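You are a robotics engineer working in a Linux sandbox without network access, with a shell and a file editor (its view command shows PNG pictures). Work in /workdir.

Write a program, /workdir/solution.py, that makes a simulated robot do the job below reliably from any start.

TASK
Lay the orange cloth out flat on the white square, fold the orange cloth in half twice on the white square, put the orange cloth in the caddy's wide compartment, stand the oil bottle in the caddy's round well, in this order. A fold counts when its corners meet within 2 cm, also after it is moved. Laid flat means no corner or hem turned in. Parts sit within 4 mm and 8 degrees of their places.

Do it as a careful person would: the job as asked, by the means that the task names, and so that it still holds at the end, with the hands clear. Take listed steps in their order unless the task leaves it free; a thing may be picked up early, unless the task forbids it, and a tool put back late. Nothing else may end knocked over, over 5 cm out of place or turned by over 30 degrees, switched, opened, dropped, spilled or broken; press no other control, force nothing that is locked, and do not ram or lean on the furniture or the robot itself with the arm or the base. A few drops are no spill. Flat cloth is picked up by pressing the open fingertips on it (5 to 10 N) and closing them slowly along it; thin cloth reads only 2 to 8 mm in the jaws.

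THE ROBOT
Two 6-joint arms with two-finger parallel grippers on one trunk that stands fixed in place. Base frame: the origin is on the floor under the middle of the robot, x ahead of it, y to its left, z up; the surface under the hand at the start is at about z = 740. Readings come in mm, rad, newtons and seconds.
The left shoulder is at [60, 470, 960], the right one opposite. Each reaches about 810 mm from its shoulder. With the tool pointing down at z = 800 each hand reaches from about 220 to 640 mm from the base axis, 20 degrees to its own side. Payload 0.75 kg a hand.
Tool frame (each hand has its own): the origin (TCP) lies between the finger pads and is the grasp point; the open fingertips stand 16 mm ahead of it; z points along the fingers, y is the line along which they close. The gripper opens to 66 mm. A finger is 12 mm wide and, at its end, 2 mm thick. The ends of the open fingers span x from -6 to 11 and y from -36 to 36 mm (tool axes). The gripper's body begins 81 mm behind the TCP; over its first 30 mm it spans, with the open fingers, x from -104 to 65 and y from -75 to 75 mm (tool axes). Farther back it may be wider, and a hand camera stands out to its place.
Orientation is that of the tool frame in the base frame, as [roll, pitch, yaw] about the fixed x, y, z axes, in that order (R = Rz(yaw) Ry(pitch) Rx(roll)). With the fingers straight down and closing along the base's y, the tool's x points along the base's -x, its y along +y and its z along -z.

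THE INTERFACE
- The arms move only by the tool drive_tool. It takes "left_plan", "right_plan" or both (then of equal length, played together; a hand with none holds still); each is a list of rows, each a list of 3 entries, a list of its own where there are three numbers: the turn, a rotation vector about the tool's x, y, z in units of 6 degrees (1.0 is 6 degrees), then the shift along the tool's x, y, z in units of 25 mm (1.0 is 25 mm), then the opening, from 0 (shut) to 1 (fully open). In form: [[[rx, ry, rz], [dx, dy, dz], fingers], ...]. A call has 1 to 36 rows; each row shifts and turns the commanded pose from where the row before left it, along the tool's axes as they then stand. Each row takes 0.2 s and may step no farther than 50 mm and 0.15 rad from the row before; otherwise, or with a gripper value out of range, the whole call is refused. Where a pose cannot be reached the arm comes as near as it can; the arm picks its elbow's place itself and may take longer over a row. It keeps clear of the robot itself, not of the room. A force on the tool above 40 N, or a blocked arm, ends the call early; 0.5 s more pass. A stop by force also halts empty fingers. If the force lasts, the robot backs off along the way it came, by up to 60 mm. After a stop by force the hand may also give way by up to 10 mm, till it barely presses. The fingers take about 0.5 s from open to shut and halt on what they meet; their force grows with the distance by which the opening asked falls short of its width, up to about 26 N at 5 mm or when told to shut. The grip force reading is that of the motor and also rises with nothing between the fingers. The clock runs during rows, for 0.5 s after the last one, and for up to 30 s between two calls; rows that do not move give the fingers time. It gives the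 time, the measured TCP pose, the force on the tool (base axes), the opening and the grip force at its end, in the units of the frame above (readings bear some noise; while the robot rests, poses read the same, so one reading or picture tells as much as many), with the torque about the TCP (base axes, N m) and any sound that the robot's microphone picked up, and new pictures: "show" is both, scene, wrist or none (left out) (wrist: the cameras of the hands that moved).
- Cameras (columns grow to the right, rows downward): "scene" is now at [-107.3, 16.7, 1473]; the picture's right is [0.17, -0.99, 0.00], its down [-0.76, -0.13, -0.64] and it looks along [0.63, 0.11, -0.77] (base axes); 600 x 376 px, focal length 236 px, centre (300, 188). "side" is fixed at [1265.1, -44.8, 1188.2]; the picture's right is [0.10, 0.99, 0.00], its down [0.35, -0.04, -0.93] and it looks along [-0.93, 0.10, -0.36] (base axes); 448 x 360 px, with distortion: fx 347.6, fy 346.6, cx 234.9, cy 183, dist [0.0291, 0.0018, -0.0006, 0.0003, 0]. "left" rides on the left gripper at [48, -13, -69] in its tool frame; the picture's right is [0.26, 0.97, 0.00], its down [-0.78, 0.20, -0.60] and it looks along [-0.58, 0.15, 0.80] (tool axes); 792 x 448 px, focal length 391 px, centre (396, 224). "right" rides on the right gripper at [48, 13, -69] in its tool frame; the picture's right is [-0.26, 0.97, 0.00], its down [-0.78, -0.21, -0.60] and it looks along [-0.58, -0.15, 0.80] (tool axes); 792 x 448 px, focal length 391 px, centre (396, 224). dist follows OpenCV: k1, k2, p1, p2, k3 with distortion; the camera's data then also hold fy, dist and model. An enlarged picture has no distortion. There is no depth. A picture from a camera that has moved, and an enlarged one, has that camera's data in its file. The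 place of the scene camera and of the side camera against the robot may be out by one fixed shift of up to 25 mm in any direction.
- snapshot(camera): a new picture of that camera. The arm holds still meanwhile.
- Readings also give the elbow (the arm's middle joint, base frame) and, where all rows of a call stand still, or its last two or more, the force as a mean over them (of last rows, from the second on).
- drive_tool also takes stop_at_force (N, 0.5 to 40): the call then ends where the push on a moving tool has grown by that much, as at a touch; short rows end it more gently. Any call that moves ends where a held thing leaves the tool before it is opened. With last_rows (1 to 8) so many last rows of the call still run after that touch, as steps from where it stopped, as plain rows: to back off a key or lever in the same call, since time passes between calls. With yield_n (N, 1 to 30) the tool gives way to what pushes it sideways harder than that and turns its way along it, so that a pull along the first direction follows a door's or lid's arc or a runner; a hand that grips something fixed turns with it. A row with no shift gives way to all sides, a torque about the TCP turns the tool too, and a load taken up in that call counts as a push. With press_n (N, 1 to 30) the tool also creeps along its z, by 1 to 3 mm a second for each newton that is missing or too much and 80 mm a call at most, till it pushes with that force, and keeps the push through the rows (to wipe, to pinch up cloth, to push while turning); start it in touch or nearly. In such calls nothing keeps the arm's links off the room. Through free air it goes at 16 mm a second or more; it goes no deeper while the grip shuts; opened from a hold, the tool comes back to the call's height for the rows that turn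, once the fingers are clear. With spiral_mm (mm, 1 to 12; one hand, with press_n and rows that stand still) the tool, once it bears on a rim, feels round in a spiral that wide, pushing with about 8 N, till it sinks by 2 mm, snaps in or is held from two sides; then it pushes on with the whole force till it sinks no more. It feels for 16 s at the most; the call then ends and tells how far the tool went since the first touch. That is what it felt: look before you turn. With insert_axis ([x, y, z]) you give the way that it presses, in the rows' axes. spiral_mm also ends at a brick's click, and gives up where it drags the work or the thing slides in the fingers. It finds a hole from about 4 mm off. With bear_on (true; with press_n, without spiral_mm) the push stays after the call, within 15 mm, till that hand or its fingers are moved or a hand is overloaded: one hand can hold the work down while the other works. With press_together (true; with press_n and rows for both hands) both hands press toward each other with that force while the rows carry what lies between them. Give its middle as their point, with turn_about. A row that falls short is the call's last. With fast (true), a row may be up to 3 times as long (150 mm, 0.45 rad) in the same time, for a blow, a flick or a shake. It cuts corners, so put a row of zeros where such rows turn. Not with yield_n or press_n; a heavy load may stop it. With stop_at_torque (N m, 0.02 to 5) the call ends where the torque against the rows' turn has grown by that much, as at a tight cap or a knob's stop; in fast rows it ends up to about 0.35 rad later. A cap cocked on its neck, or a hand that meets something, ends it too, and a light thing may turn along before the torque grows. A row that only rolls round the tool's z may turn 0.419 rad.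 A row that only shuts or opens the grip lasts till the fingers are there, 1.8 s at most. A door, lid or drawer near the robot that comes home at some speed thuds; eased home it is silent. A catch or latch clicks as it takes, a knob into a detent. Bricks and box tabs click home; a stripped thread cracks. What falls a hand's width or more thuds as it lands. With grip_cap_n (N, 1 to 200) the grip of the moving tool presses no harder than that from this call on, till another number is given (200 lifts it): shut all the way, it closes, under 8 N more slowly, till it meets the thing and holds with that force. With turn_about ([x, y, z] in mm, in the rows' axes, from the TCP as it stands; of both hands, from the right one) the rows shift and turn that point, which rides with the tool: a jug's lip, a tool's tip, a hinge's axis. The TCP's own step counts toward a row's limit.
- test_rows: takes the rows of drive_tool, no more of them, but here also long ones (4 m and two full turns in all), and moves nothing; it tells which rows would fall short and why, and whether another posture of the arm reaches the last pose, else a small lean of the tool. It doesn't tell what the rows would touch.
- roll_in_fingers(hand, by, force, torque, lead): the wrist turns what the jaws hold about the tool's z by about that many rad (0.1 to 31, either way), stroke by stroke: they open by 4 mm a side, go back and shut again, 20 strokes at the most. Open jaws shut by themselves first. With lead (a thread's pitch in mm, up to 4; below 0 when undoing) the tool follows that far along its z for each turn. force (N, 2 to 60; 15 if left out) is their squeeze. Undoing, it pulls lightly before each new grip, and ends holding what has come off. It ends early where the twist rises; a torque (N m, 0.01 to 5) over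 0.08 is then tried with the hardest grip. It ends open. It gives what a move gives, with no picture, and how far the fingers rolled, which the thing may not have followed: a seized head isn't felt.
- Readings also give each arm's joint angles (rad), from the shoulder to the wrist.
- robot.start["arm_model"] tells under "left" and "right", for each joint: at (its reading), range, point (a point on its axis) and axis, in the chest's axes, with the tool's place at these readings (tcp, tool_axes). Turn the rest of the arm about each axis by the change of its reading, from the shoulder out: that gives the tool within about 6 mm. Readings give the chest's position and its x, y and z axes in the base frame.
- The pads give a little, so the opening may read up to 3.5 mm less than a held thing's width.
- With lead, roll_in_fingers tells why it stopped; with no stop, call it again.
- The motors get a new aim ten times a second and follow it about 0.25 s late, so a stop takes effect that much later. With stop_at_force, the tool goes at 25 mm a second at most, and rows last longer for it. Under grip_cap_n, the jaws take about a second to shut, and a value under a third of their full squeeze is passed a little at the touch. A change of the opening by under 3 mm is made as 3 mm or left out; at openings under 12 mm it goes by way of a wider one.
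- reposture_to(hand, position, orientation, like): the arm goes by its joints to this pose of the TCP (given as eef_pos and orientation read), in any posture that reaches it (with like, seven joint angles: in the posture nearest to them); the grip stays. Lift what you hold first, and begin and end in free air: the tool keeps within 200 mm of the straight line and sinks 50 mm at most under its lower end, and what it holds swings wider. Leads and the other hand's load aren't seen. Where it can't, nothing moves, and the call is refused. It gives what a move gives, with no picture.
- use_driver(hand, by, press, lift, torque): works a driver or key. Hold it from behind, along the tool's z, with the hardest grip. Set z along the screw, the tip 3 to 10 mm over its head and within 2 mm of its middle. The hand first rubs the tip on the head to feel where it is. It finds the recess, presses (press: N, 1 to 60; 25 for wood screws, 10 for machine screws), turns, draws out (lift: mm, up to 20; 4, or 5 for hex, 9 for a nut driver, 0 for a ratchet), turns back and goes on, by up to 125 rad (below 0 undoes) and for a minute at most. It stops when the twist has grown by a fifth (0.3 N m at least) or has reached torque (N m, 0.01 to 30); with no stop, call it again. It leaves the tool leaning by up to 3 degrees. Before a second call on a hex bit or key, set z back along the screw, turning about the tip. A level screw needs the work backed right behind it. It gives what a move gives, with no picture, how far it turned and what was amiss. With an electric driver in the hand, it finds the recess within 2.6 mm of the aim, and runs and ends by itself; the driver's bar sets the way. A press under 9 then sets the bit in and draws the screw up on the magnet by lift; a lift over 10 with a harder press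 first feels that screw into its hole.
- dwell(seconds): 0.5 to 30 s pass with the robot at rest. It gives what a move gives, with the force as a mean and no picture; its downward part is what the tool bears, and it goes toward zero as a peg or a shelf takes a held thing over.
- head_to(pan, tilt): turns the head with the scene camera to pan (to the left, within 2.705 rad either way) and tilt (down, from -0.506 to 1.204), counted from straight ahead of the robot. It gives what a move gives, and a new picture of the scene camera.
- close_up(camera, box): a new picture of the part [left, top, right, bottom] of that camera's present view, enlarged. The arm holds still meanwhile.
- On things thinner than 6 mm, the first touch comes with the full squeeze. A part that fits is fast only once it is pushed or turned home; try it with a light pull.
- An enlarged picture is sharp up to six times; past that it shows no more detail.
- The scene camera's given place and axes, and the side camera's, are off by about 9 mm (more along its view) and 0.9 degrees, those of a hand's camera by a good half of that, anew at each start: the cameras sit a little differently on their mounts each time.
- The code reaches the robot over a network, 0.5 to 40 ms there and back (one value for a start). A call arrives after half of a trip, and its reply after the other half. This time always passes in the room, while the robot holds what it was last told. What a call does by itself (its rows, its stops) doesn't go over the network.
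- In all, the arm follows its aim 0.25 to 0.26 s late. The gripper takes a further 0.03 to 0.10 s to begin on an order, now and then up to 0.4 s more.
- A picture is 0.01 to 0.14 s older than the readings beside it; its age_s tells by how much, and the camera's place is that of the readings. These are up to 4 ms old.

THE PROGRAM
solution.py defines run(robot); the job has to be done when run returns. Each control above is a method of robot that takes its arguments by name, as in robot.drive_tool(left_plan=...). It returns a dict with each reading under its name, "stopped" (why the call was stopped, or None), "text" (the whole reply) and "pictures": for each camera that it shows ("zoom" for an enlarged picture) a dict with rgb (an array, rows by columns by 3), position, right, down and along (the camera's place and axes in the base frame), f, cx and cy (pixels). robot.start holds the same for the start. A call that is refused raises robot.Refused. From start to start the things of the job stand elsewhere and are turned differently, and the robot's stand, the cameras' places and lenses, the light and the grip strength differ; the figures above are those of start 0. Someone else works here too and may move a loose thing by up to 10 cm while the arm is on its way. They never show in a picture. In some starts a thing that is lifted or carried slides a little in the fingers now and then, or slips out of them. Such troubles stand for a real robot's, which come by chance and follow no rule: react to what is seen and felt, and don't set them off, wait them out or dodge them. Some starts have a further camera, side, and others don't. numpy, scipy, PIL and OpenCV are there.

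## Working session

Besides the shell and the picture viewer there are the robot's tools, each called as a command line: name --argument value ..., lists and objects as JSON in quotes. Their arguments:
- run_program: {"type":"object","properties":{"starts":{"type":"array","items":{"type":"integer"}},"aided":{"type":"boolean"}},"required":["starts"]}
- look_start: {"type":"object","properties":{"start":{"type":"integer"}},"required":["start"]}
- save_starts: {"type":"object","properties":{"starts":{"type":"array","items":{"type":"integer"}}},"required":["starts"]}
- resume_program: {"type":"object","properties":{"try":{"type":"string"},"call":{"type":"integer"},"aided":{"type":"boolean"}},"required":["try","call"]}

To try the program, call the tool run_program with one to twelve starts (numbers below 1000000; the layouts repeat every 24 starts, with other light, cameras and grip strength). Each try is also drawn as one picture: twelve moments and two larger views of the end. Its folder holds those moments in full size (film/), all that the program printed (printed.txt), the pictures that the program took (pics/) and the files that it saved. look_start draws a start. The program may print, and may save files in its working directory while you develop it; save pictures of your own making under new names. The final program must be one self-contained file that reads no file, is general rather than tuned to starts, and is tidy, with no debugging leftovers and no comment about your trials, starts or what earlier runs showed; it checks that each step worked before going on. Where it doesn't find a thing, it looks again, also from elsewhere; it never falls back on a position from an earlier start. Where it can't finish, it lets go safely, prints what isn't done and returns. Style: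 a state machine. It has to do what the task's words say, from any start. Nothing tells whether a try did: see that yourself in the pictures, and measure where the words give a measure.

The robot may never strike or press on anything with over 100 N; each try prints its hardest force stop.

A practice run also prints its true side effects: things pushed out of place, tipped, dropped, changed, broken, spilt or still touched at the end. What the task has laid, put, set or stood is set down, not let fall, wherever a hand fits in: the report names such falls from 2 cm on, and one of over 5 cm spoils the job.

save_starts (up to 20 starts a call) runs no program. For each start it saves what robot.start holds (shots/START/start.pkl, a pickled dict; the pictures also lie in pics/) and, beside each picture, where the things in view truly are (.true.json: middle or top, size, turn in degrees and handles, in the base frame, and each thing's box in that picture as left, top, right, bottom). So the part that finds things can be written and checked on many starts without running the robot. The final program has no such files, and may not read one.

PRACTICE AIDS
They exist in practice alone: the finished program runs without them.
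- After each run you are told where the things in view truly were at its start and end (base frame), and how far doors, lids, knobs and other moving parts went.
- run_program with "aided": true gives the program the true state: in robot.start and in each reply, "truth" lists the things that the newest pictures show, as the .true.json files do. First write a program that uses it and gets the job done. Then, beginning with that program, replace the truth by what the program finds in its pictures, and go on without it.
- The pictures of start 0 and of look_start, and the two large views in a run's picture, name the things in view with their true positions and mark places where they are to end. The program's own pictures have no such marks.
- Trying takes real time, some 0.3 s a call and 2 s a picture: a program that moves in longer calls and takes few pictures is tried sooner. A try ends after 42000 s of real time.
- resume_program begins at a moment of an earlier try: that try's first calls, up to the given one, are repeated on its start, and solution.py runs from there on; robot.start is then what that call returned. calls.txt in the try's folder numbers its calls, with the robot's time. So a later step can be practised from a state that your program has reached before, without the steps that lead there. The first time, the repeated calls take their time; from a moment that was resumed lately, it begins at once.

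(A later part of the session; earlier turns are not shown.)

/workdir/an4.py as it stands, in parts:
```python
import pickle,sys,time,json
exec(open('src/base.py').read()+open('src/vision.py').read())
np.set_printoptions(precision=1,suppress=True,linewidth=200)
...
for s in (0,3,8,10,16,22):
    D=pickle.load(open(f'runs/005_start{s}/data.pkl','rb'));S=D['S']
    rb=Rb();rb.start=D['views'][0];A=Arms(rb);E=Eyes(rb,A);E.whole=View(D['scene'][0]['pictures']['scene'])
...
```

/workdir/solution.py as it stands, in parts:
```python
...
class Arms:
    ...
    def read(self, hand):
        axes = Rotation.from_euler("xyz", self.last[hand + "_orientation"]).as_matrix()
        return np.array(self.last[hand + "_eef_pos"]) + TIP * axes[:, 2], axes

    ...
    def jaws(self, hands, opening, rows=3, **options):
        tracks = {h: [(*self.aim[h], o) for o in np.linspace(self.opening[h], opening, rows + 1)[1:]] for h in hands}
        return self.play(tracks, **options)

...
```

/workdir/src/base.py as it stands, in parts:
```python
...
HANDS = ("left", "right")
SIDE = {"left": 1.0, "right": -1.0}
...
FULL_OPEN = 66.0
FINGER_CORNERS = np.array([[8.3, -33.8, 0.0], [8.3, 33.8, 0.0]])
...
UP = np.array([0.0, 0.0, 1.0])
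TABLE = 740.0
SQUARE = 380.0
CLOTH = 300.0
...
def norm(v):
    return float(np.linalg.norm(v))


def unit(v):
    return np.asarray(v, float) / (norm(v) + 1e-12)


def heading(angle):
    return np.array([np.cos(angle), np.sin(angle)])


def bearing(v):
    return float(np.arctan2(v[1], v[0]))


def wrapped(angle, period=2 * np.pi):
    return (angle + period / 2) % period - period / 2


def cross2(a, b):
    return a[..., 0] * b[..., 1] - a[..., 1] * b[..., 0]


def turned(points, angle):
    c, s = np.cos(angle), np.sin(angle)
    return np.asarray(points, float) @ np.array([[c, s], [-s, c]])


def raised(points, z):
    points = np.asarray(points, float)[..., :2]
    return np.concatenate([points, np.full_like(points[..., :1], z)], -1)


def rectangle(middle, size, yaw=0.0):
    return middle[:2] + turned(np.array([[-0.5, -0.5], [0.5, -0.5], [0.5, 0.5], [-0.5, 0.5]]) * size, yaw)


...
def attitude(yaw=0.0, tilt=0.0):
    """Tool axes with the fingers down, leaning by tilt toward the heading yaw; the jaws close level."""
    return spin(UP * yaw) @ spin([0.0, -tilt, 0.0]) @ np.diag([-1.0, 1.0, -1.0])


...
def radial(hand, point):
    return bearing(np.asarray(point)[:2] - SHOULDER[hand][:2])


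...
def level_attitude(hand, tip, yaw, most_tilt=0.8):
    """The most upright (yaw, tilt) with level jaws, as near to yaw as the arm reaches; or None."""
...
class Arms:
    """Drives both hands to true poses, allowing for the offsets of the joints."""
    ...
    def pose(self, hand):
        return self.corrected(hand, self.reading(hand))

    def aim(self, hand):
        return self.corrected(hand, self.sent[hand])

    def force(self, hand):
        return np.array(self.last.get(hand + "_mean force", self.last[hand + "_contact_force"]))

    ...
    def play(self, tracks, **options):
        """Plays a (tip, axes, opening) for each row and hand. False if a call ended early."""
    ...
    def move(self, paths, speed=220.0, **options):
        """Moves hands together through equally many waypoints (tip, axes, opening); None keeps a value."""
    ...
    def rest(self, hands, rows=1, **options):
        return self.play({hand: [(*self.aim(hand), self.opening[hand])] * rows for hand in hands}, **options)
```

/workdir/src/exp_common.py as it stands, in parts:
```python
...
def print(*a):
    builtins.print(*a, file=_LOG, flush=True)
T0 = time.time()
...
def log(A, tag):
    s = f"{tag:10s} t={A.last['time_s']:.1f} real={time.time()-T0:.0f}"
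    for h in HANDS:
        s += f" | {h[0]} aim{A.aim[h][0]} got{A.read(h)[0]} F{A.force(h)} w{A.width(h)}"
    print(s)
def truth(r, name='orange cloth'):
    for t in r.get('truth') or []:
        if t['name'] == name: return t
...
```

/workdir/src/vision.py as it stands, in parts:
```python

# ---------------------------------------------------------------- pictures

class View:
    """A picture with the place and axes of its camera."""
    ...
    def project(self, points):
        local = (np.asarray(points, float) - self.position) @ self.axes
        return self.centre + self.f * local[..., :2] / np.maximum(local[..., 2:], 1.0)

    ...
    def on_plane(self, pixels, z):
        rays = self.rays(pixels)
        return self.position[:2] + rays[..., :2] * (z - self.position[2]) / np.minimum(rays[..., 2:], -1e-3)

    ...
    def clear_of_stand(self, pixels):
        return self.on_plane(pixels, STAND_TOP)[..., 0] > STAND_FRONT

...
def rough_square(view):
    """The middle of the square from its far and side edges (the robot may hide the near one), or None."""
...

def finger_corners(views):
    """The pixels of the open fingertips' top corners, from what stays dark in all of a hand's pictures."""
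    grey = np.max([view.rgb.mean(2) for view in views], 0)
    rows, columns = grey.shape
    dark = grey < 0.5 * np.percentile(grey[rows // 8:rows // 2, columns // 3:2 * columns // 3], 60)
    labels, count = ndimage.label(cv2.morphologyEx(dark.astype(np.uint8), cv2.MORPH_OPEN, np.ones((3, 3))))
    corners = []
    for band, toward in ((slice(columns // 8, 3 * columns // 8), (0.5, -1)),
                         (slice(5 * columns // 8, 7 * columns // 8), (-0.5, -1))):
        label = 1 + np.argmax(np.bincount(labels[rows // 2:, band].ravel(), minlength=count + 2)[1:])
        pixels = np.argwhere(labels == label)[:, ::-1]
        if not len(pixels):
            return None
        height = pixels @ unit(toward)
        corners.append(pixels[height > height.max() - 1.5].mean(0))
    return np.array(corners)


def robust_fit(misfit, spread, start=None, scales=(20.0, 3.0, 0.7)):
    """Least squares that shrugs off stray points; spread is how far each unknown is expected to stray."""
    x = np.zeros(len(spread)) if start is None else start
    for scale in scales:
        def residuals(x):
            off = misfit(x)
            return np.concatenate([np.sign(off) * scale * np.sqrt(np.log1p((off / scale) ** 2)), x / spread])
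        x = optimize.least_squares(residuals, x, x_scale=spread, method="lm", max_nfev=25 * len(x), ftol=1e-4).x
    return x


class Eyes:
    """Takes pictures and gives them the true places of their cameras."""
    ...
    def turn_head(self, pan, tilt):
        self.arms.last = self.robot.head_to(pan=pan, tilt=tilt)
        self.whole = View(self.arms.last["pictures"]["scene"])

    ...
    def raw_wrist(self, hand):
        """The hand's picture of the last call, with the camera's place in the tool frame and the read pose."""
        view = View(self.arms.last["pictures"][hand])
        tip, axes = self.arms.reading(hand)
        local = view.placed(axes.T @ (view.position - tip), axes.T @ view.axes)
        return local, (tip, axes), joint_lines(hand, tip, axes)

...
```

View /workdir/pics/m.png

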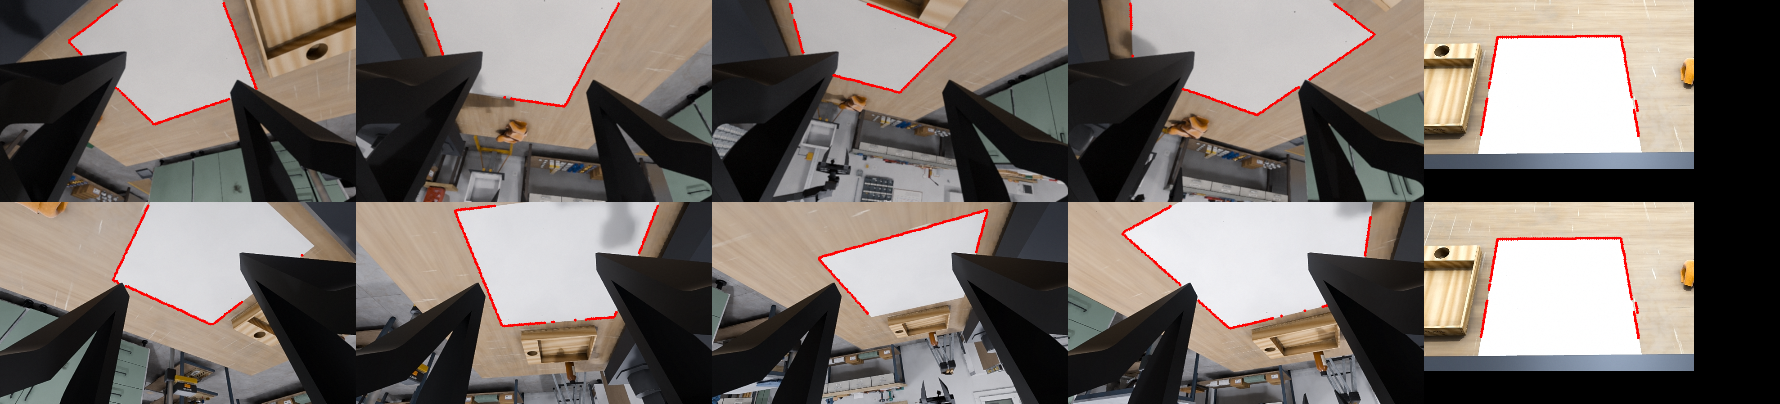

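```bash
cd /workdir && python3 - <<'E'
s=open('/workdir/src/vision.py').read()
a=s.index('def finger_corners(');b=s.index('def robust_fit')
s=s[:a]+'''def finger_corners(views):
    """The pixels of the open fingertips' top corners, from what stays dark in all of a hand's pictures."""
    grey = np.max([view.rgb.mean(2) for view in views], 0)
    rows, columns = np.indices(grey.shape)
    corners = []
    for expected in views[0].project(FINGER_CORNERS):
        window = np.hypot(columns - expected[0], rows - expected[1]) < 85
        dark = window & (grey < 0.45 * np.percentile(grey[window], 80))
        labels, count = ndimage.label(cv2.morphologyEx(dark.astype(np.uint8), cv2.MORPH_OPEN, np.ones((3, 3))))
        if not count:
            return None
        pixels = np.argwhere(labels == 1 + np.argmax(np.bincount(labels.ravel())[1:]))[:, ::-1]
        height = pixels @ unit((0.5 * np.sign(views[0].centre[0] - expected[0]), -1))
        corners.append(pixels[height > height.max() - 1.5].mean(0))
        if norm(corners[-1] - expected) > 75:
            return None
    return np.array(corners)


'''+s[b:]
open('/workdir/src/vision.py','w').write(s)
E
python3 an4.py | sed -n 7,9p
cat > src/cloth.py <<'E'


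# ---------------------------------------------------------------- the cloth's outline

class Outline:
    """The cloth's silhouette on the table, counter-clockwise in steps of 2 mm, with its tips."""

    STEP = 2.0

    def __init__(self, points):
        if np.sum(cross2(points, np.roll(points, -1, 0))) < 0:
            points = points[::-1]
        closed = np.vstack([points, points[:1]])
        run = np.concatenate([[0], np.cumsum(np.linalg.norm(np.diff(closed, axis=0), axis=1))])
        marks = np.arange(0, run[-1], self.STEP)
        self.points = np.column_stack([np.interp(marks, run, closed[:, k]) for k in (0, 1)])
        self.contour = self.points.astype(np.float32)
        moments = cv2.moments(self.contour)
        self.area = moments["m00"]
        self.middle = np.array([moments["m10"], moments["m01"]]) / max(self.area, 1.0)
        self.tips = self.find_tips()

    def depth(self, point):
        """How far inside the outline a point lies."""
        return cv2.pointPolygonTest(self.contour, (float(point[0]), float(point[1])), True)

    def edge_from(self, index, way):
        """A point on the edge that leaves this place, the edge's direction and how far it runs straight."""
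        ahead = self.points[(index + way * np.arange(min(170, len(self.points) // 2))) % len(self.points)]
        run = 10
        while run < len(ahead) - 1:
            chord = unit(ahead[run + 1] - ahead[2])
            if np.abs(cross2(ahead[2:run + 1] - ahead[2], chord)).max() > 2.5 + 0.02 * run:
                break
            run += 1
        part = ahead[3:int(np.clip(0.7 * run, 10, 25))]
        direction = np.linalg.svd(part - part.mean(0))[2][0]
        return part.mean(0), direction * np.sign(direction @ (part[-1] - part[0])), run * self.STEP

    def find_tips(self):
        if len(self.points) < 60:
            return []
        before, after = self.points - np.roll(self.points, 8, 0), np.roll(self.points, -8, 0) - self.points
        bend = np.arctan2(cross2(before, after), np.sum(before * after, 1))
        bend = ndimage.gaussian_filter1d(bend, 1.0, mode="wrap")
        tips = []
        for index in np.flatnonzero((bend == ndimage.maximum_filter1d(bend, 13, mode="wrap")) & (bend > 0.4)):
            (p, a, run_a), (q, b, run_b) = self.edge_from(index, 1), self.edge_from(index, -1)
            angle = np.arctan2(cross2(a, b), a @ b) % (2 * np.pi)
            place = self.points[index]
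            if 0.3 < angle < 2.6:
                meeting = p + a * cross2(q - p, b) / cross2(a, b)
                place = place + (meeting - place) * min(1.0, 4.0 / (norm(meeting - place) + 1e-9))
                tips.append(Tip(place, turned(a, angle / 2), angle, (run_a, run_b), norm(meeting - self.points[index])))
        return tips

    def box(self):
        """The corners of the rectangle that fits the outline's four sides, counter-clockwise."""
        corners = cv2.boxPoints(cv2.minAreaRect(self.contour)).astype(float)
        yaw = wrapped(bearing(corners[1] - corners[0]), np.pi / 2)
        local = turned(self.points, -yaw)
        low, high = local.min(0), local.max(0)
        for axis in (0, 1):
            low[axis] = np.median(local[local[:, axis] < low[axis] + 10, axis])
            high[axis] = np.median(local[local[:, axis] > high[axis] - 10, axis])
        return rectangle(turned((low + high) / 2, yaw), high - low, yaw)


class Tip:
    """A convex bend of the outline."""

    def __init__(self, place, inward, angle, runs, bluntness):
        self.place, self.inward, self.angle, self.runs = place, inward, angle, runs
        # Where a fold crosses a hem the outline is obtuse, so a sharper tip is likely one of the cloth's corners.
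        self.cornerness = float(np.interp(np.degrees(angle), [20, 45, 80, 96, 110], [0.5, 0.75, 1.0, 1.0, 0.05])
                                * np.interp(min(runs), [20, 45], [0.6, 1.0])
                                * np.interp(bluntness * np.sin(angle / 2), [3, 10], [1.0, 0.5]))


def orange_outline(view, square, z=TABLE + 1.5, left_limit=SQUARE / 2 + 28):
    """The largest orange patch on the table to the right of the caddy, or None."""
    rgb = cv2.GaussianBlur(view.rgb, (0, 0), 0.7)
    pixels = np.stack(np.indices(rgb.shape[:2])[::-1], -1)
    offset = view.on_plane(pixels, z) - square
    table = (np.abs(offset[..., 0]) < 380) & (offset[..., 1] > -560) & (offset[..., 1] < left_limit)
    red = np.log((rgb[..., 0] + 6) / (rgb[..., 2] + 6))
    chroma = rgb[..., 0] - rgb[..., 2]
    bare = table & (np.abs(offset).max(-1) > SQUARE / 2 + 10) & view.clear_of_stand(pixels)
    if bare.sum() < 500:
        return None
    wood = np.percentile(red[bare], 35)
    wood_chroma = np.median(chroma[bare & (np.abs(red - wood) < 0.1)])
    on_white = np.abs(offset).max(-1) < SQUARE / 2 - 2
    core = table & (red > wood + 0.3) & (chroma > 1.15 * wood_chroma)
    if core.sum() < 100:
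        return None
    cloth, cloth_chroma = np.percentile(red[core], 30), np.median(chroma[core])
    ground = np.where(on_white, min(np.percentile(red[table], 2), wood), wood)
    mask = table & (red > ground + 0.36 * (cloth - ground))
    mask &= chroma > np.where(on_white, 0.35 * cloth_chroma, min(0.9 * wood_chroma, 0.6 * cloth_chroma))
    mask |= ndimage.binary_erosion(table & (red > cloth + 0.1), iterations=2) & ndimage.binary_closing(mask, iterations=8)
    mask = cv2.morphologyEx(mask.astype(np.uint8), cv2.MORPH_CLOSE, np.ones((3, 3)))
    labels, count = ndimage.label(cv2.morphologyEx(mask, cv2.MORPH_OPEN, np.ones((2, 2)), anchor=(0, 0)))
    if not count:
        return None
    patch = labels == 1 + np.argmax(np.bincount(labels[core], minlength=count + 1)[1:])
    patch = ndimage.binary_dilation(patch, iterations=2) & (mask > 0)
    contour = max(cv2.findContours(patch.astype(np.uint8), cv2.RETR_EXTERNAL, cv2.CHAIN_APPROX_NONE)[0], key=len)
    points = view.on_plane(ndimage.gaussian_filter1d(contour[:, 0].astype(float), 1.0, axis=0, mode="wrap"), z)
    if len(points) < 60:
        return None
    outline = Outline(points)
    return outline if outline.area > 0.08 * CLOTH ** 2 else None
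E
cat > src/job.py <<'E'


# ---------------------------------------------------------------- the job

class Pinch:
    """Where a hand is to pinch: the middle between the fingers, their line toward the cloth, and the opening."""

    def __init__(self, hand, middle, inward, opening=36.0, floor=TABLE):
        self.hand, self.middle, self.opening, self.floor = hand, np.asarray(middle, float), opening, floor
        self.stance = level_attitude(hand, raised(middle, floor + 4), bearing(inward) + np.pi / 2)
        if self.stance:
            self.yaw, self.tilt = self.stance
            self.axes = attitude(self.yaw, self.tilt)
            self.line = self.axes[:2, 1] * np.sign(self.axes[:2, 1] @ inward)
            self.askew = float(np.arccos(np.clip(self.line @ unit(inward), -1, 1)))

    @classmethod
    def at_tip(cls, hand, tip, inset=20.0):
        return cls(hand, tip.place + inset * tip.inward, tip.inward)

    def touch(self):
        """The tool's tip when the fingers touch down."""
        pad = min(9.0, 2.5 + 20 * self.tilt)
        return raised(self.middle - pad * self.axes[:2, 0], self.floor + 0.5 + 9.0 * np.sin(self.tilt))

    def hold(self):
        """The spot where the cloth leaves the shut jaws."""
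        return self.middle + self.line * self.opening / 2


class Job:
    def __init__(self, robot):
        self.robot = robot
        self.arms = Arms(robot)
        self.eyes = Eyes(robot, self.arms)
        self.square, self.square_yaw = None, 0.0

    # ------------------------------------------------------------ moving about

    def park(self, hands=HANDS):
        """Lifts the hands and takes them to the sides, out of the scene camera's way."""
        paths = {}
        for hand in hands:
            tip, axes = self.arms.aim(hand)
            place = np.array([340.0, 470.0 * SIDE[hand], 1010.0])
            if norm(tip - place) > 30:
                paths[hand] = [(raised(tip, max(tip[2], 900.0)), axes, FULL_OPEN), (place, attitude())]
        if paths:
            self.arms.move(paths, speed=240)

    def calibrate(self):
        self.park()
        self.eyes.turn_head(0.0, 0.85)
        middle = rough_square(self.eyes.scene(raised(rectangle(np.array([520.0, 20.0]), (680, 800)), TABLE)))
        if middle is None:
            return False
        scene = self.eyes.scene(raised(rectangle(middle, SQUARE + 130), TABLE))
        shots = {hand: [] for hand in HANDS}
        for around, distance, height in ((1.6, 370, 260), (2.4, 270, 330), (1.4, 250, 280), (1.8, 220, 180)):
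            paths = {}
            for hand in HANDS:
                tip = raised(middle + distance * heading(SIDE[hand] * around), TABLE + height)
                tip[0] = np.clip(tip[0], 290.0, 560.0)
                toward = middle - tip[:2]
                paths[hand] = [(tip, attitude(bearing(toward), np.arctan2(norm(toward), height) - 0.42), FULL_OPEN)]
            self.arms.move(paths, speed=240)
            self.arms.rest(HANDS, show="wrist")
            for hand in HANDS:
                shots[hand].append(self.eyes.raw_wrist(hand))
        result = self.eyes.calibrate(middle, scene, shots)
        if result:
            self.square, self.square_yaw = result
        return bool(result)

    # ------------------------------------------------------------ handling cloth

    def see_cloth(self):
        self.park()
        zone = rectangle(self.square + [0, -170], (620, 820))
        outline = orange_outline(self.eyes.scene(raised(zone, TABLE)), self.square)
        if outline is None:
            return None
        low, high = outline.points.min(0), outline.points.max(0)
        zone = rectangle((low + high) / 2, np.maximum(high - low + 70, (200, 460)))
        self.view = self.eyes.scene(raised(zone, TABLE))
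        return orange_outline(self.view, self.square) or outline

    def pinch(self, pinches, above=70.0, press=4.0):
        """Presses the open fingertips on the cloth and shuts them. True if every hand then holds some."""
        arms = self.arms
        touch = {p.hand: p.touch() for p in pinches}
        arms.move({p.hand: [(touch[p.hand] + 130 * UP, p.axes, p.opening), (touch[p.hand] + above * UP,),
                            (touch[p.hand] + 12 * UP,)] for p in pinches})
        lag = {hand: np.clip(arms.aim(hand)[0] - arms.pose(hand)[0], -12, 12) for hand in touch}
        down = {p.hand: touch[p.hand] + lag[p.hand] - press * (1 - 0.5 * p.tilt) * UP for p in pinches}
        arms.move({hand: [(down[hand],)] for hand in down}, speed=45)
        self.note('down', touch)
        for _ in range(3):
            tracks = {}
            for p in pinches:
                start = max(arms.width(p.hand), 0.0)
                tracks[p.hand] = [(down[p.hand] + raised(p.line, 0) * (p.opening - width) / 2, p.axes, width)
                                  for width in (*np.linspace(start, 13.0, 4)[1:], 0.0, 0.0)] if start > 16 else \
                                 [(down[p.hand] + raised(p.line, 0) * p.opening / 2, p.axes, 0.0)] * 5
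            if arms.play(tracks):
                break
        self.note('shut', touch)
        return self.holding(touch)

    def holding(self, hands):
        return all(self.arms.width(hand) > 0.5 for hand in hands)

    def release(self, hands, opening=30.0):
        arms = self.arms
        arms.move({hand: [(None, None, opening), (None,), (arms.aim(hand)[0] + 50 * UP,)] for hand in hands}, speed=120)
E
cat > src/e3.py <<'E'

class Dev(Job):
    n = 0
    def note(self, tag, touch=None):
        A = self.arms
        s = f"{tag:8s} t={A.last['time_s']:.1f} real={time.time()-T0:.0f}"
        for h in (touch or HANDS):
            s += f" | {h[0]} at{A.pose(h)[0]} lag{A.pose(h)[0]-A.aim(h)[0]} F{A.force(h)} w{A.width(h)}" + (f" off{A.pose(h)[0]-touch[h]}" if isinstance(touch, dict) else '')
        print(s)
    def look(self, tag, marks=()):
        o = self.see_cloth(); v = self.view
        t = truth(self.robot.seen); self.t = t
        self.keep(tag, v, o, t)
        return o
    def keep(self, tag, v, o, t):
        self.n += 1
        print('LOOK', tag, 'area %.2f' % (o.area / 9e4) if o else None, t and t['own_corners'], t and t['lies_open'], t and {k: x for k, x in t.items() if k not in ('own_corners','lies_open','name','corners','centre')})
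        pickle.dump(dict(rgb=v.rgb.astype(np.uint8), position=v.position, right=v.axes[:, 0], down=v.axes[:, 1], along=v.axes[:, 2], f=v.f, cx=v.centre[0] + .5, cy=v.centre[1] + .5, square=self.square, truth=t, dS=getattr(self, 'dS', 0)), open(f'v{self.n:02d}_{tag}.pkl', 'wb'))
        im = np.ascontiguousarray(v.rgb.astype(np.uint8)[..., ::-1])
        if o:
            cv2.polylines(im, [v.project(raised(o.points, 741.5)).round().astype(np.int32)], True, (255, 0, 0), 1)
            for p in o.tips:
                u = v.project(raised(p.place, 741.5)).astype(int); cv2.putText(im, '%d/%.1f' % (np.degrees(p.angle), p.cornerness), tuple(u), 0, .4, (0, 90, 0), 1)
        if t:
            for k, c in enumerate(t['own_corners']):
                cv2.circle(im, tuple(v.project(np.array(c) + np.r_[self.dS, 0]).astype(int)), 3, (0, 0, 255), -1)
        cv2.imwrite(f'a{self.n:02d}_{tag}.jpg', im)
    def snap(self, tag, P, r=230):
        v = self.eyes.scene(np.array([P + np.array(d) * r for d in ((1,1,0),(-1,1,0),(1,-1,0),(-1,-1,0))]))
        self.keep(tag, v, None, truth(self.robot.seen))

class Spy:
    def __init__(self, robot):
        self.r = robot; self.start = robot.start; self.Refused = robot.Refused; self.seen = robot.start
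    def __getattr__(self, name):
        def call(**k):
            r = getattr(self.r, name)(**k)
            if name == 'close_up' or r.get('pictures'): self.seen = r
            if r.get('stopped') or 'short' in r['text']: print('  STOP', name, r.get('stopped'), [l for l in r['text'].split('\n') if 'short' in l])
            for l in r['text'].split('\n'):
                if 'sound' in l or 'hear' in l or 'microphone' in l: print('  SOUND', l)
            return r
        return call
E
cat > src/r3.py <<'E'

def lay_one(J, p, tail, end):
    A = J.arms; h = p.hand; way = unit(end - tail)
    body = bearing(J.o.middle - p.middle)
    R = attitude(p.yaw + wrapped(bearing(-way) - body), 0)
    y = radial(h, end); R = attitude(y + np.clip(wrapped(p.yaw + wrapped(bearing(-way) - body) - y), -1.7, 1.7), 0)
    A.move({h: [(A.aim(h)[0] + 120 * UP,), (raised((tail + p.middle) / 2, TABLE + 400), R), (raised(tail, TABLE + 420), R)]}); J.note('hang', [h])
    A.move({h: [(raised(tail + .3 * (end - tail), TABLE + 330), R), (raised(tail + .92 * (end - tail), TABLE + 30), R), (raised(end, TABLE + 6), R)]}, speed=170); J.note('laid', [h])
    J.release([h])

def lay_two(J, pl, pr, span=None):
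    A = J.arms; P = dict(left=pl, right=pr); S = J.square
    line = pl.hold() - pr.hold(); d = norm(line); turn = wrapped(np.pi / 2 - bearing(line))
    mid = (pl.hold() + pr.hold()) / 2
    far_body = cross2(J.o.middle - mid, line) > 0
    R = {h: attitude(P[h].yaw + turn) for h in HANDS}
    x0 = min(S[0] + 200, 60 + np.sqrt(775 ** 2 - (470 + abs(S[1]) - 130) ** 2)); x1 = S[0] - 145
    span = span or d
    print('two: d', d, 'turn', np.degrees(turn), 'far_body', far_body, 'x', x0, x1, 'yaws', [np.degrees(P[h].yaw + turn) for h in HANDS], [P[h].tilt for h in HANDS])
    def pair(m, ang, w, z, R): return {h: (raised(m + SIDE[h] * w / 2 * heading(ang), z), R[h]) for h in HANDS}
    pts = [pair(mid, bearing(line), d, TABLE + 60, {h: P[h].axes for h in HANDS})]
    top = np.array([min(x0, 560), S[1]])
    for s in (.33, .66, 1):
        pts.append(pair(mid + s * (top - mid), bearing(line) + s * turn, d, TABLE + 60 + 260 * min(1, s * 1.3), {h: attitude(P[h].yaw + s * turn) for h in HANDS}))
    A.move({h: [q[h] for q in pts] for h in HANDS}); J.note('lifted'); J.snap('lifted', raised(top, 920), 200)
    for w in (span, span + 12, span + 24):
        A.move({h: [pair(top, np.pi / 2, w, TABLE + 320, R)[h]] for h in HANDS}); J.note('w%d' % w)
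    J.snap('taut', raised(top, 920), 200)
    pts = [pair(np.array([x0, S[1]]), np.pi / 2, span, TABLE + 310, R)]
    A.move({h: [q[h] for q in pts] for h in HANDS})
    pts = [pair(np.array([x0 + s * (x1 - x0), S[1]]), np.pi / 2, span, TABLE + z, R) for s, z in ((.3, 235), (.93, 25), (1, 5))]
    A.move({h: [q[h] for q in pts] for h in HANDS}, speed=150); J.note('laid'); J.snap('laid', raised(S, 740), 200)
    J.release(HANDS)

def run(robot):
    J = Dev(Spy(robot)); A = J.arms
    print('cal', J.calibrate()); S = J.square
    J.dS = S - np.array(truth(robot.start, 'white square')['top'][:2]); print('dS', J.dS, J.square_yaw)
    print('STATE', dict(square=S.tolist(), yaw=float(J.square_yaw), dS=J.dS.tolist(), offsets={h: A.offsets[h].round(5).tolist() for h in HANDS}, mount={h: J.eyes.mount[h].round(5).tolist() for h in HANDS}, pos=J.eyes.whole.position.tolist(), axes=J.eyes.whole.axes.tolist()))
    for it in range(5):
        o = J.o = J.look('s%d' % it)
        if o.area > .97 * 9e4: break
        best = (0, None)
        for a in o.tips:
            for b in o.tips:
                d = norm(a.place - b.place)
                if not 215 < d < 365 or a.place[1] < b.place[1] - 30: continue
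                pl, pr = Pinch.at_tip('left', a), Pinch.at_tip('right', b)
                if not (pl.stance and pr.stance): continue
                hi, lo = max(a.cornerness, b.cornerness), min(a.cornerness, b.cornerness)
                v = hi * .5 + hi * lo * np.interp(d, [215, 285, 308, 320], [0, .5, .5, 0]) + d / 5000
                if v > best[0]: best = (v, pl, pr, d, lo)
        if best[0] > .35 and o.area > .3 * 9e4:
            print('PAIR', best[0], best[1].middle, best[2].middle, best[3:], np.degrees([best[1].askew, best[2].askew]))
            if J.pinch(best[1:3]): lay_two(J, best[1], best[2])
            else: J.release(HANDS)
        else:
            c = [(t.cornerness * norm(t.place - o.middle), p) for t in o.tips for p in [Pinch.at_tip(h, t) for h in HANDS] if p.stance and p.tilt < .6]
            p = max(c, key=lambda x: x[0] - 30 * x[1].tilt)[1]; print('ONE', p.hand, p.middle, p.tilt)
            s = SIDE[p.hand]
            if J.pinch([p]): lay_one(J, p, np.array([420, min(S[1], 0) - s * 170]), np.array([420, min(S[1], 0) + s * 230 - 40 * (s > 0)]))
            else: J.release([p.hand])
    J.look('end')
E
cat src/base.py src/vision.py src/cloth.py src/job.py src/exp_common.py src/e3.py src/r3.py > solution.py
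cat > an5.py <<'E'
import pickle,sys,time,json
exec(open('src/base.py').read()+open('src/vision.py').read()+open('src/cloth.py').read())
ims=[]
for s in (0,3,8,10,16,22):
    D=pickle.load(open(f'runs/005_start{s}/data.pkl','rb'));S=D['S']
    v=View(D['scene'][3]['pictures']['zoom']);t=time.time();o=orange_outline(v,S[:2]);print(time.time()-t)
    im=np.ascontiguousarray(v.rgb.astype(np.uint8)[...,::-1])
    cv2.polylines(im,[v.project(raised(o.points,741.5)).round().astype(np.int32)],True,(255,0,0),1)
    for p in o.tips:
        u=v.project(raised(p.place,741.5)).astype(int);cv2.putText(im,'%d/%.1f'%(np.degrees(p.angle),p.cornerness),tuple(u),0,.3,(0,90,0),1)
    ims.append(cv2.resize(im[80:320,170:520],None,fx=1.6,fy=1.6))
cv2.imwrite('pics/m.png',np.vstack([np.hstack(ims[:3]),np.hstack(ims[3:])]))
E
python3 an5.py
```

```text
8 rough [-15.   5.] fit [ 2.1 -2.7] -0.16 t 0.9
   l [ 0.9  0.3  0.1 -3.  -1.7 -1.7] [ 3.4 -3.3 -7. ] tip err [4.5 3.5 4.3 4.  5.2 2.4 1.6 2.3 5.1 3.1 4.4] touch [740.6 735.6]
   r [ 1.2  0.1 -0.  -3.6 -0.8  1.8] [ 0.1 -1.3 -2.3] tip err [1.1 0.9 2.1 0.9 2.2 2.4 2.8 1.7 2.  1.4 1.1] touch [741.4 742.6]
0.05251312255859375
0.05142784118652344
0.04316854476928711
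0.04299306869506836
0.04438209533691406
0.044234275817871094
```

View /workdir/pics/m.png

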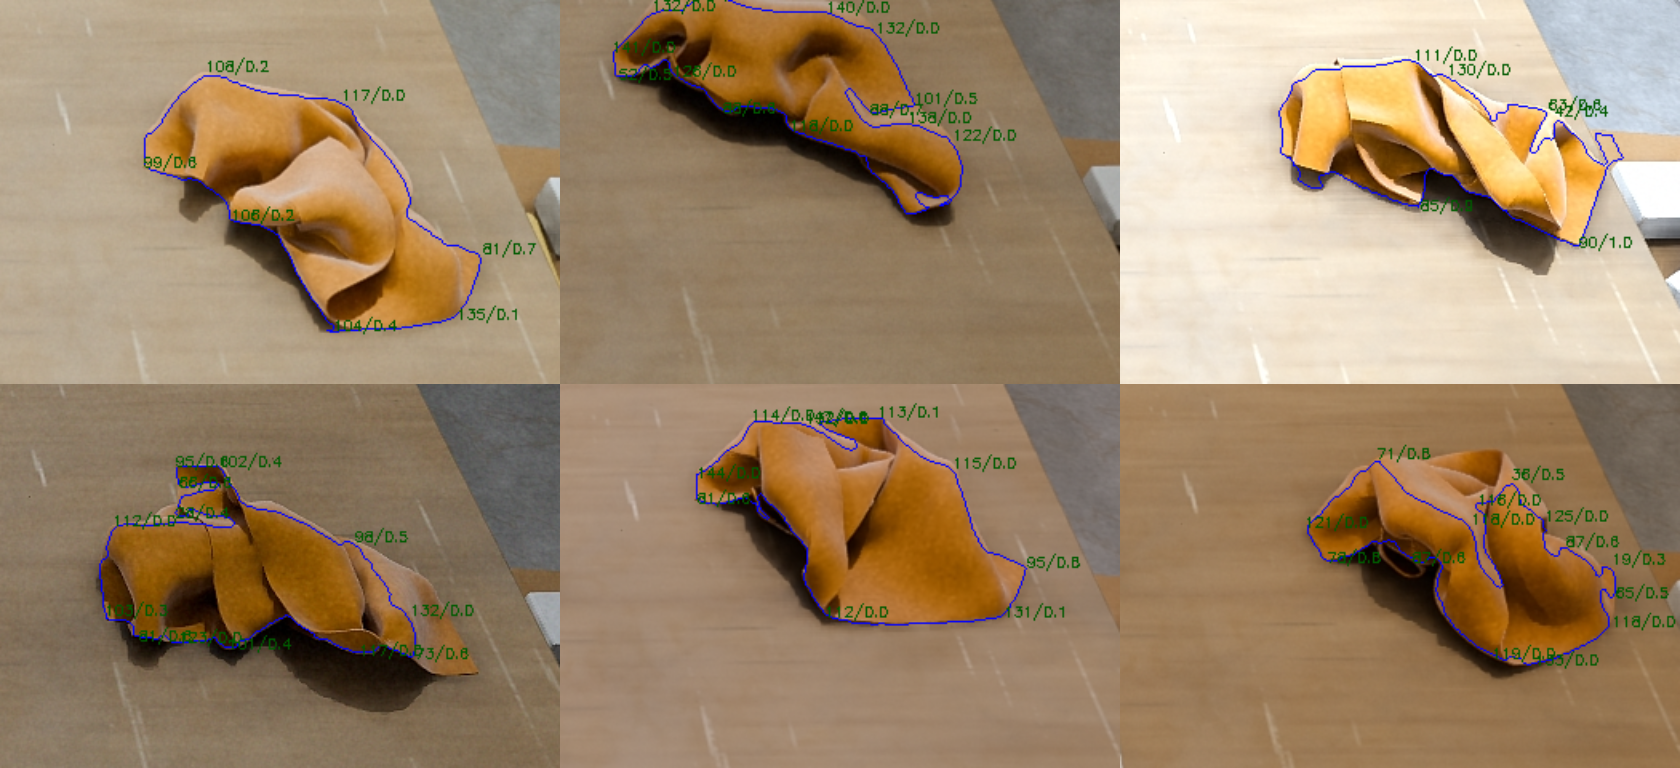

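```bash
cd /workdir && python3 - <<'E'
s=open('/workdir/src/cloth.py').read()
a=s.index('    red = np.log((rgb[..., 0] + 6)');b=s.index('    mask = cv2.morphologyEx(mask.astype')
s=s[:a]+'''    logs = np.log(rgb + 6)
    red, yellow, light = logs[..., 0] - logs[..., 1], logs[..., 0] - logs[..., 2], logs[..., 0]
    from_square = np.abs(offset).max(-1) - SQUARE / 2
    bare = table & (from_square > 10) & view.clear_of_stand(pixels)
    if bare.sum() < 500:
        return None
    bare &= np.abs(yellow - np.percentile(yellow[bare], 35)) < 0.12
    red, yellow, light = (value - np.median(value[bare]) for value in (red, yellow, light))
    orange = np.maximum(red / 0.075, yellow / 0.26)
    core = table & (orange > 1.6) & (light > -0.3)
    if core.sum() < 100:
        return None
    shadow = np.interp(-light, [0.15, 0.5, 1.0], [0.0, 1.8, 4.0])
    mask = table & np.where(from_square < -2, orange > np.median(orange[core]) * 0.12 - 0.3 + 0.5 * shadow, orange > 1.0 + shadow)
'''+s[b:]
open('/workdir/src/cloth.py','w').write(s)
E
python3 an5.py >/dev/null; cat src/base.py src/vision.py src/cloth.py src/job.py src/exp_common.py src/e3.py src/r3.py > solution.py
```

```text
(no output)
```

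View /workdir/pics/m.png

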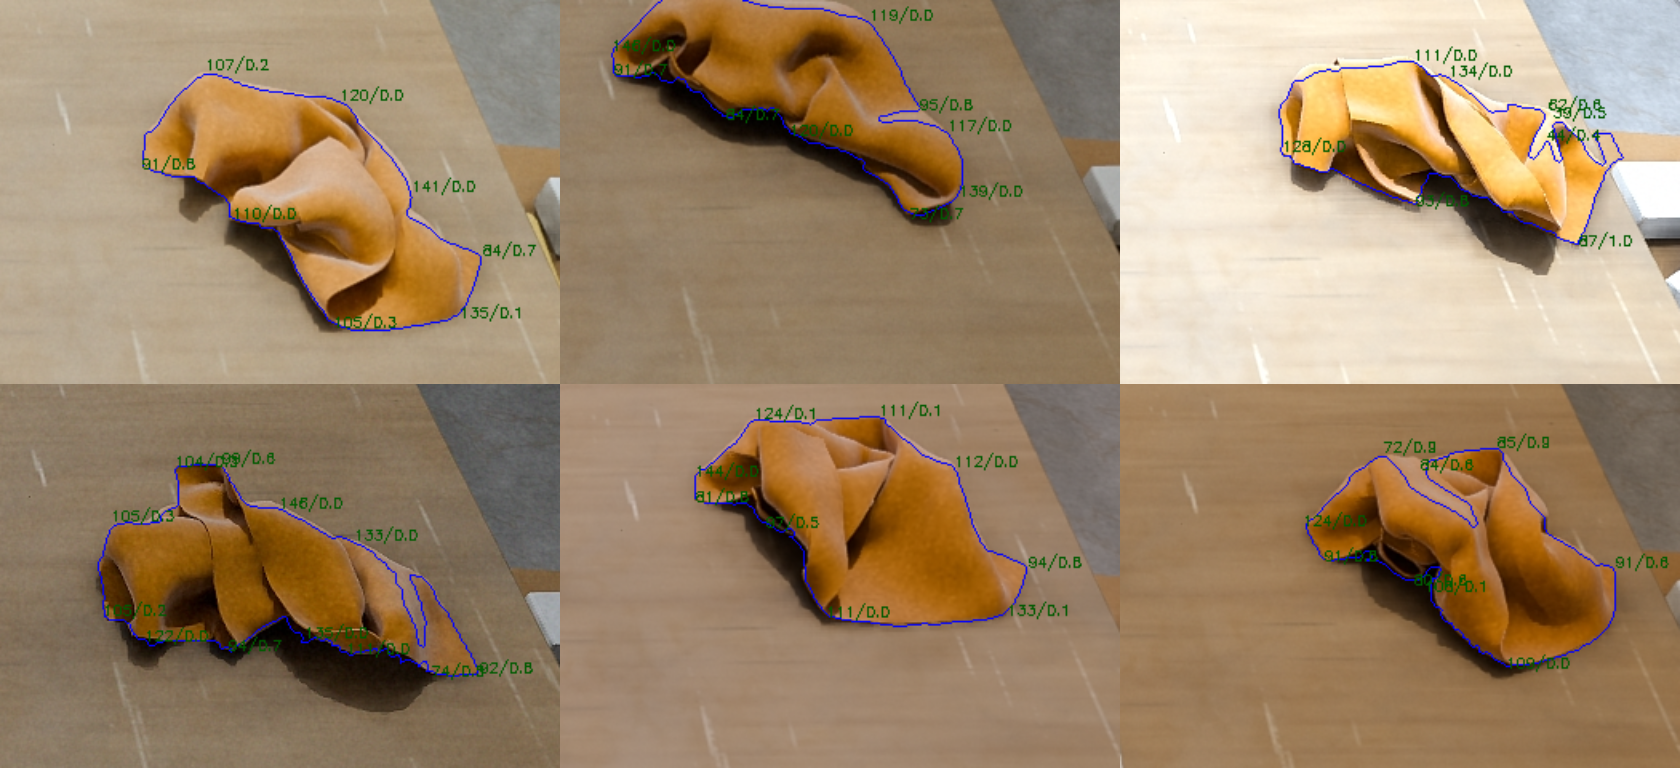

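run_program --starts '[0,3,8,10,16,22]' --aided true

```text
start 0: the program ran to its end; ended at 122 s after 72 calls; force stops 0; side effects: none; picture: runs/006_start0/film.png
truly, at the start (base frame, mm): orange cloth middle [434.0, -340.0, 761.0], its own corners [[487.0, -353.0, 741.0], [456.0, -250.0, 741.0], [454.0, -362.0, 773.0], [384.0, -446.0, 742.0]], 22% lying open; white square top [450.0, 60.0, 740.0], turned -90.0 degrees; caddy's wide compartment top [425.0, 390.0, 746.0], turned -90.0 degrees; brown oil bottle middle [402.0, 564.0, 797.0], turned -81.0 degrees; wooden care caddy middle [450.0, 390.0, 760.0], turned -90.0 degrees
truly, at the end (base frame, mm): orange cloth middle [385.0, 62.0, 744.0], its own corners [[505.0, -102.0, 741.0], [331.0, -74.0, 743.0], [281.0, 160.0, 776.0], [515.0, 212.0, 741.0]], 75% lying open; white square top [450.0, 60.0, 740.0], turned -90.0 degrees; caddy's wide compartment top [425.0, 390.0, 746.0], turned -90.0 degrees; brown oil bottle middle [402.0, 564.0, 797.0], turned -81.0 degrees; wooden care caddy middle [450.0, 390.0, 760.0], turned -90.0 degrees

start 3: the program ran to its end; ended at 127 s after 72 calls; force stops 0; side effects: none; picture: runs/006_start3/film.png
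truly, at the start (base frame, mm): orange cloth middle [542.0, -361.0, 761.0], its own corners [[589.0, -368.0, 741.0], [554.0, -260.0, 742.0], [608.0, -356.0, 768.0], [467.0, -448.0, 741.0]], 19% lying open; white square top [500.0, 10.0, 740.0], turned -90.0 degrees; caddy's wide compartment top [475.0, 340.0, 746.0], turned -90.0 degrees; brown oil bottle middle [486.0, 499.0, 797.0], turned -95.0 degrees
truly, at the end (base frame, mm): orange cloth middle [425.0, -49.0, 749.0], its own corners [[514.0, -91.0, 769.0], [335.0, 112.0, 764.0], [575.0, -54.0, 741.0], [428.0, -132.0, 741.0]], 40% lying open; white square top [500.0, 10.0, 740.0], turned -90.0 degrees; caddy's wide compartment top [475.0, 340.0, 746.0], turned -90.0 degrees; brown oil bottle middle [486.0, 499.0, 797.0], turned -95.0 degrees; wooden care caddy middle [500.0, 340.0, 760.0], turned -90.0 degrees

start 8: the program ran to its end; ended at 134 s after 81 calls; force stops 0; side effects: none; picture: runs/006_start8/film.png
truly, at the start (base frame, mm): orange cloth middle [425.0, -413.0, 761.0], its own corners [[472.0, -408.0, 741.0], [423.0, -323.0, 741.0], [482.0, -367.0, 764.0], [349.0, -492.0, 742.0]], 20% lying open; white square top [400.0, 10.0, 740.0], turned -90.0 degrees; caddy's wide compartment top [375.0, 340.0, 746.0], turned -90.0 degrees; brown oil bottle middle [348.0, 506.0, 797.0], turned -120.0 degrees; wooden care caddy middle [400.0, 340.0, 760.0], turned -90.0 degrees
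truly, at the end (base frame, mm): orange cloth middle [357.0, -79.0, 755.0], its own corners [[464.0, -46.0, 741.0], [496.0, -150.0, 741.0], [390.0, -71.0, 752.0], [260.0, -90.0, 741.0]], 29% lying open; white square top [400.0, 10.0, 740.0], turned -90.0 degrees; caddy's wide compartment top [375.0, 340.0, 746.0], turned -90.0 degrees; brown oil bottle middle [348.0, 506.0, 797.0], turned -120.0 degrees; wooden care caddy middle [400.0, 340.0, 760.0], turned -90.0 degrees

start 10: the program ran to its end; ended at 110 s after 65 calls; force stops 0; side effects: none; picture: runs/006_start10/film.png
truly, at the start (base frame, mm): orange cloth middle [535.0, -362.0, 762.0], its own corners [[576.0, -358.0, 741.0], [517.0, -273.0, 741.0], [608.0, -326.0, 783.0], [471.0, -487.0, 741.0]], 22% lying open; white square top [600.0, 10.0, 740.0], turned -90.0 degrees; caddy's wide compartment top [575.0, 340.0, 746.0], turned -90.0 degrees; brown oil bottle middle [597.0, 520.0, 797.0], turned -93.0 degrees
truly, at the end (base frame, mm): orange cloth middle [432.0, -1.0, 746.0], its own corners [[516.0, -195.0, 741.0], [438.0, 44.0, 741.0], [406.0, 207.0, 749.0], [396.0, -2.0, 744.0]], 47% lying open; white square top [600.0, 10.0, 740.0], turned -90.0 degrees; caddy's wide compartment top [575.0, 340.0, 746.0], turned -90.0 degrees; brown oil bottle middle [597.0, 520.0, 797.0], turned -93.0 degrees; wooden care caddy middle [600.0, 340.0, 760.0], turned -90.0 degrees

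start 16: the program ran to its end; ended at 118 s after 67 calls; force stops 0; side effects: none; picture: runs/006_start16/film.png
truly, at the start (base frame, mm): orange cloth middle [589.0, -334.0, 760.0], its own corners [[631.0, -364.0, 741.0], [603.0, -247.0, 741.0], [615.0, -323.0, 783.0], [540.0, -448.0, 741.0]], 23% lying open; white square top [550.0, 60.0, 740.0], turned -90.0 degrees; caddy's wide compartment top [525.0, 390.0, 746.0], turned -90.0 degrees; brown oil bottle middle [527.0, 564.0, 797.0], turned -109.0 degrees
truly, at the end (base frame, mm): orange cloth middle [429.0, 88.0, 748.0], its own corners [[390.0, -98.0, 741.0], [366.0, 15.0, 762.0], [540.0, 234.0, 741.0], [444.0, 149.0, 741.0]], 38% lying open; white square top [550.0, 60.0, 740.0], turned -90.0 degrees; caddy's wide compartment top [525.0, 390.0, 746.0], turned -90.0 degrees; brown oil bottle middle [527.0, 564.0, 797.0], turned -109.0 degrees; wooden care caddy middle [550.0, 390.0, 760.0], turned -90.0 degrees

start 22: the program ran to its end; ended at 112 s after 65 calls; force stops 0; side effects: none; picture: runs/006_start22/film.png
truly, at the start (base frame, mm): orange cloth middle [500.0, -410.0, 763.0], its own corners [[546.0, -429.0, 741.0], [493.0, -331.0, 741.0], [545.0, -390.0, 782.0], [485.0, -514.0, 741.0]], 20% lying open; white square top [500.0, 10.0, 740.0], turned -90.0 degrees; caddy's wide compartment top [475.0, 340.0, 746.0], turned -90.0 degrees; brown oil bottle middle [510.0, 513.0, 797.0], turned -81.0 degrees; wooden care caddy middle [500.0, 340.0, 760.0], turned -90.0 degrees
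truly, at the end (base frame, mm): orange cloth middle [438.0, 12.0, 745.0], its own corners [[444.0, 126.0, 758.0], [501.0, 148.0, 741.0], [584.0, -117.0, 741.0], [365.0, -135.0, 770.0]], 65% lying open; white square top [500.0, 10.0, 740.0], turned -90.0 degrees; caddy's wide compartment top [475.0, 340.0, 746.0], turned -90.0 degrees; brown oil bottle middle [510.0, 513.0, 797.0], turned -81.0 degrees; wooden care caddy middle [500.0, 340.0, 760.0], turned -90.0 degrees
```

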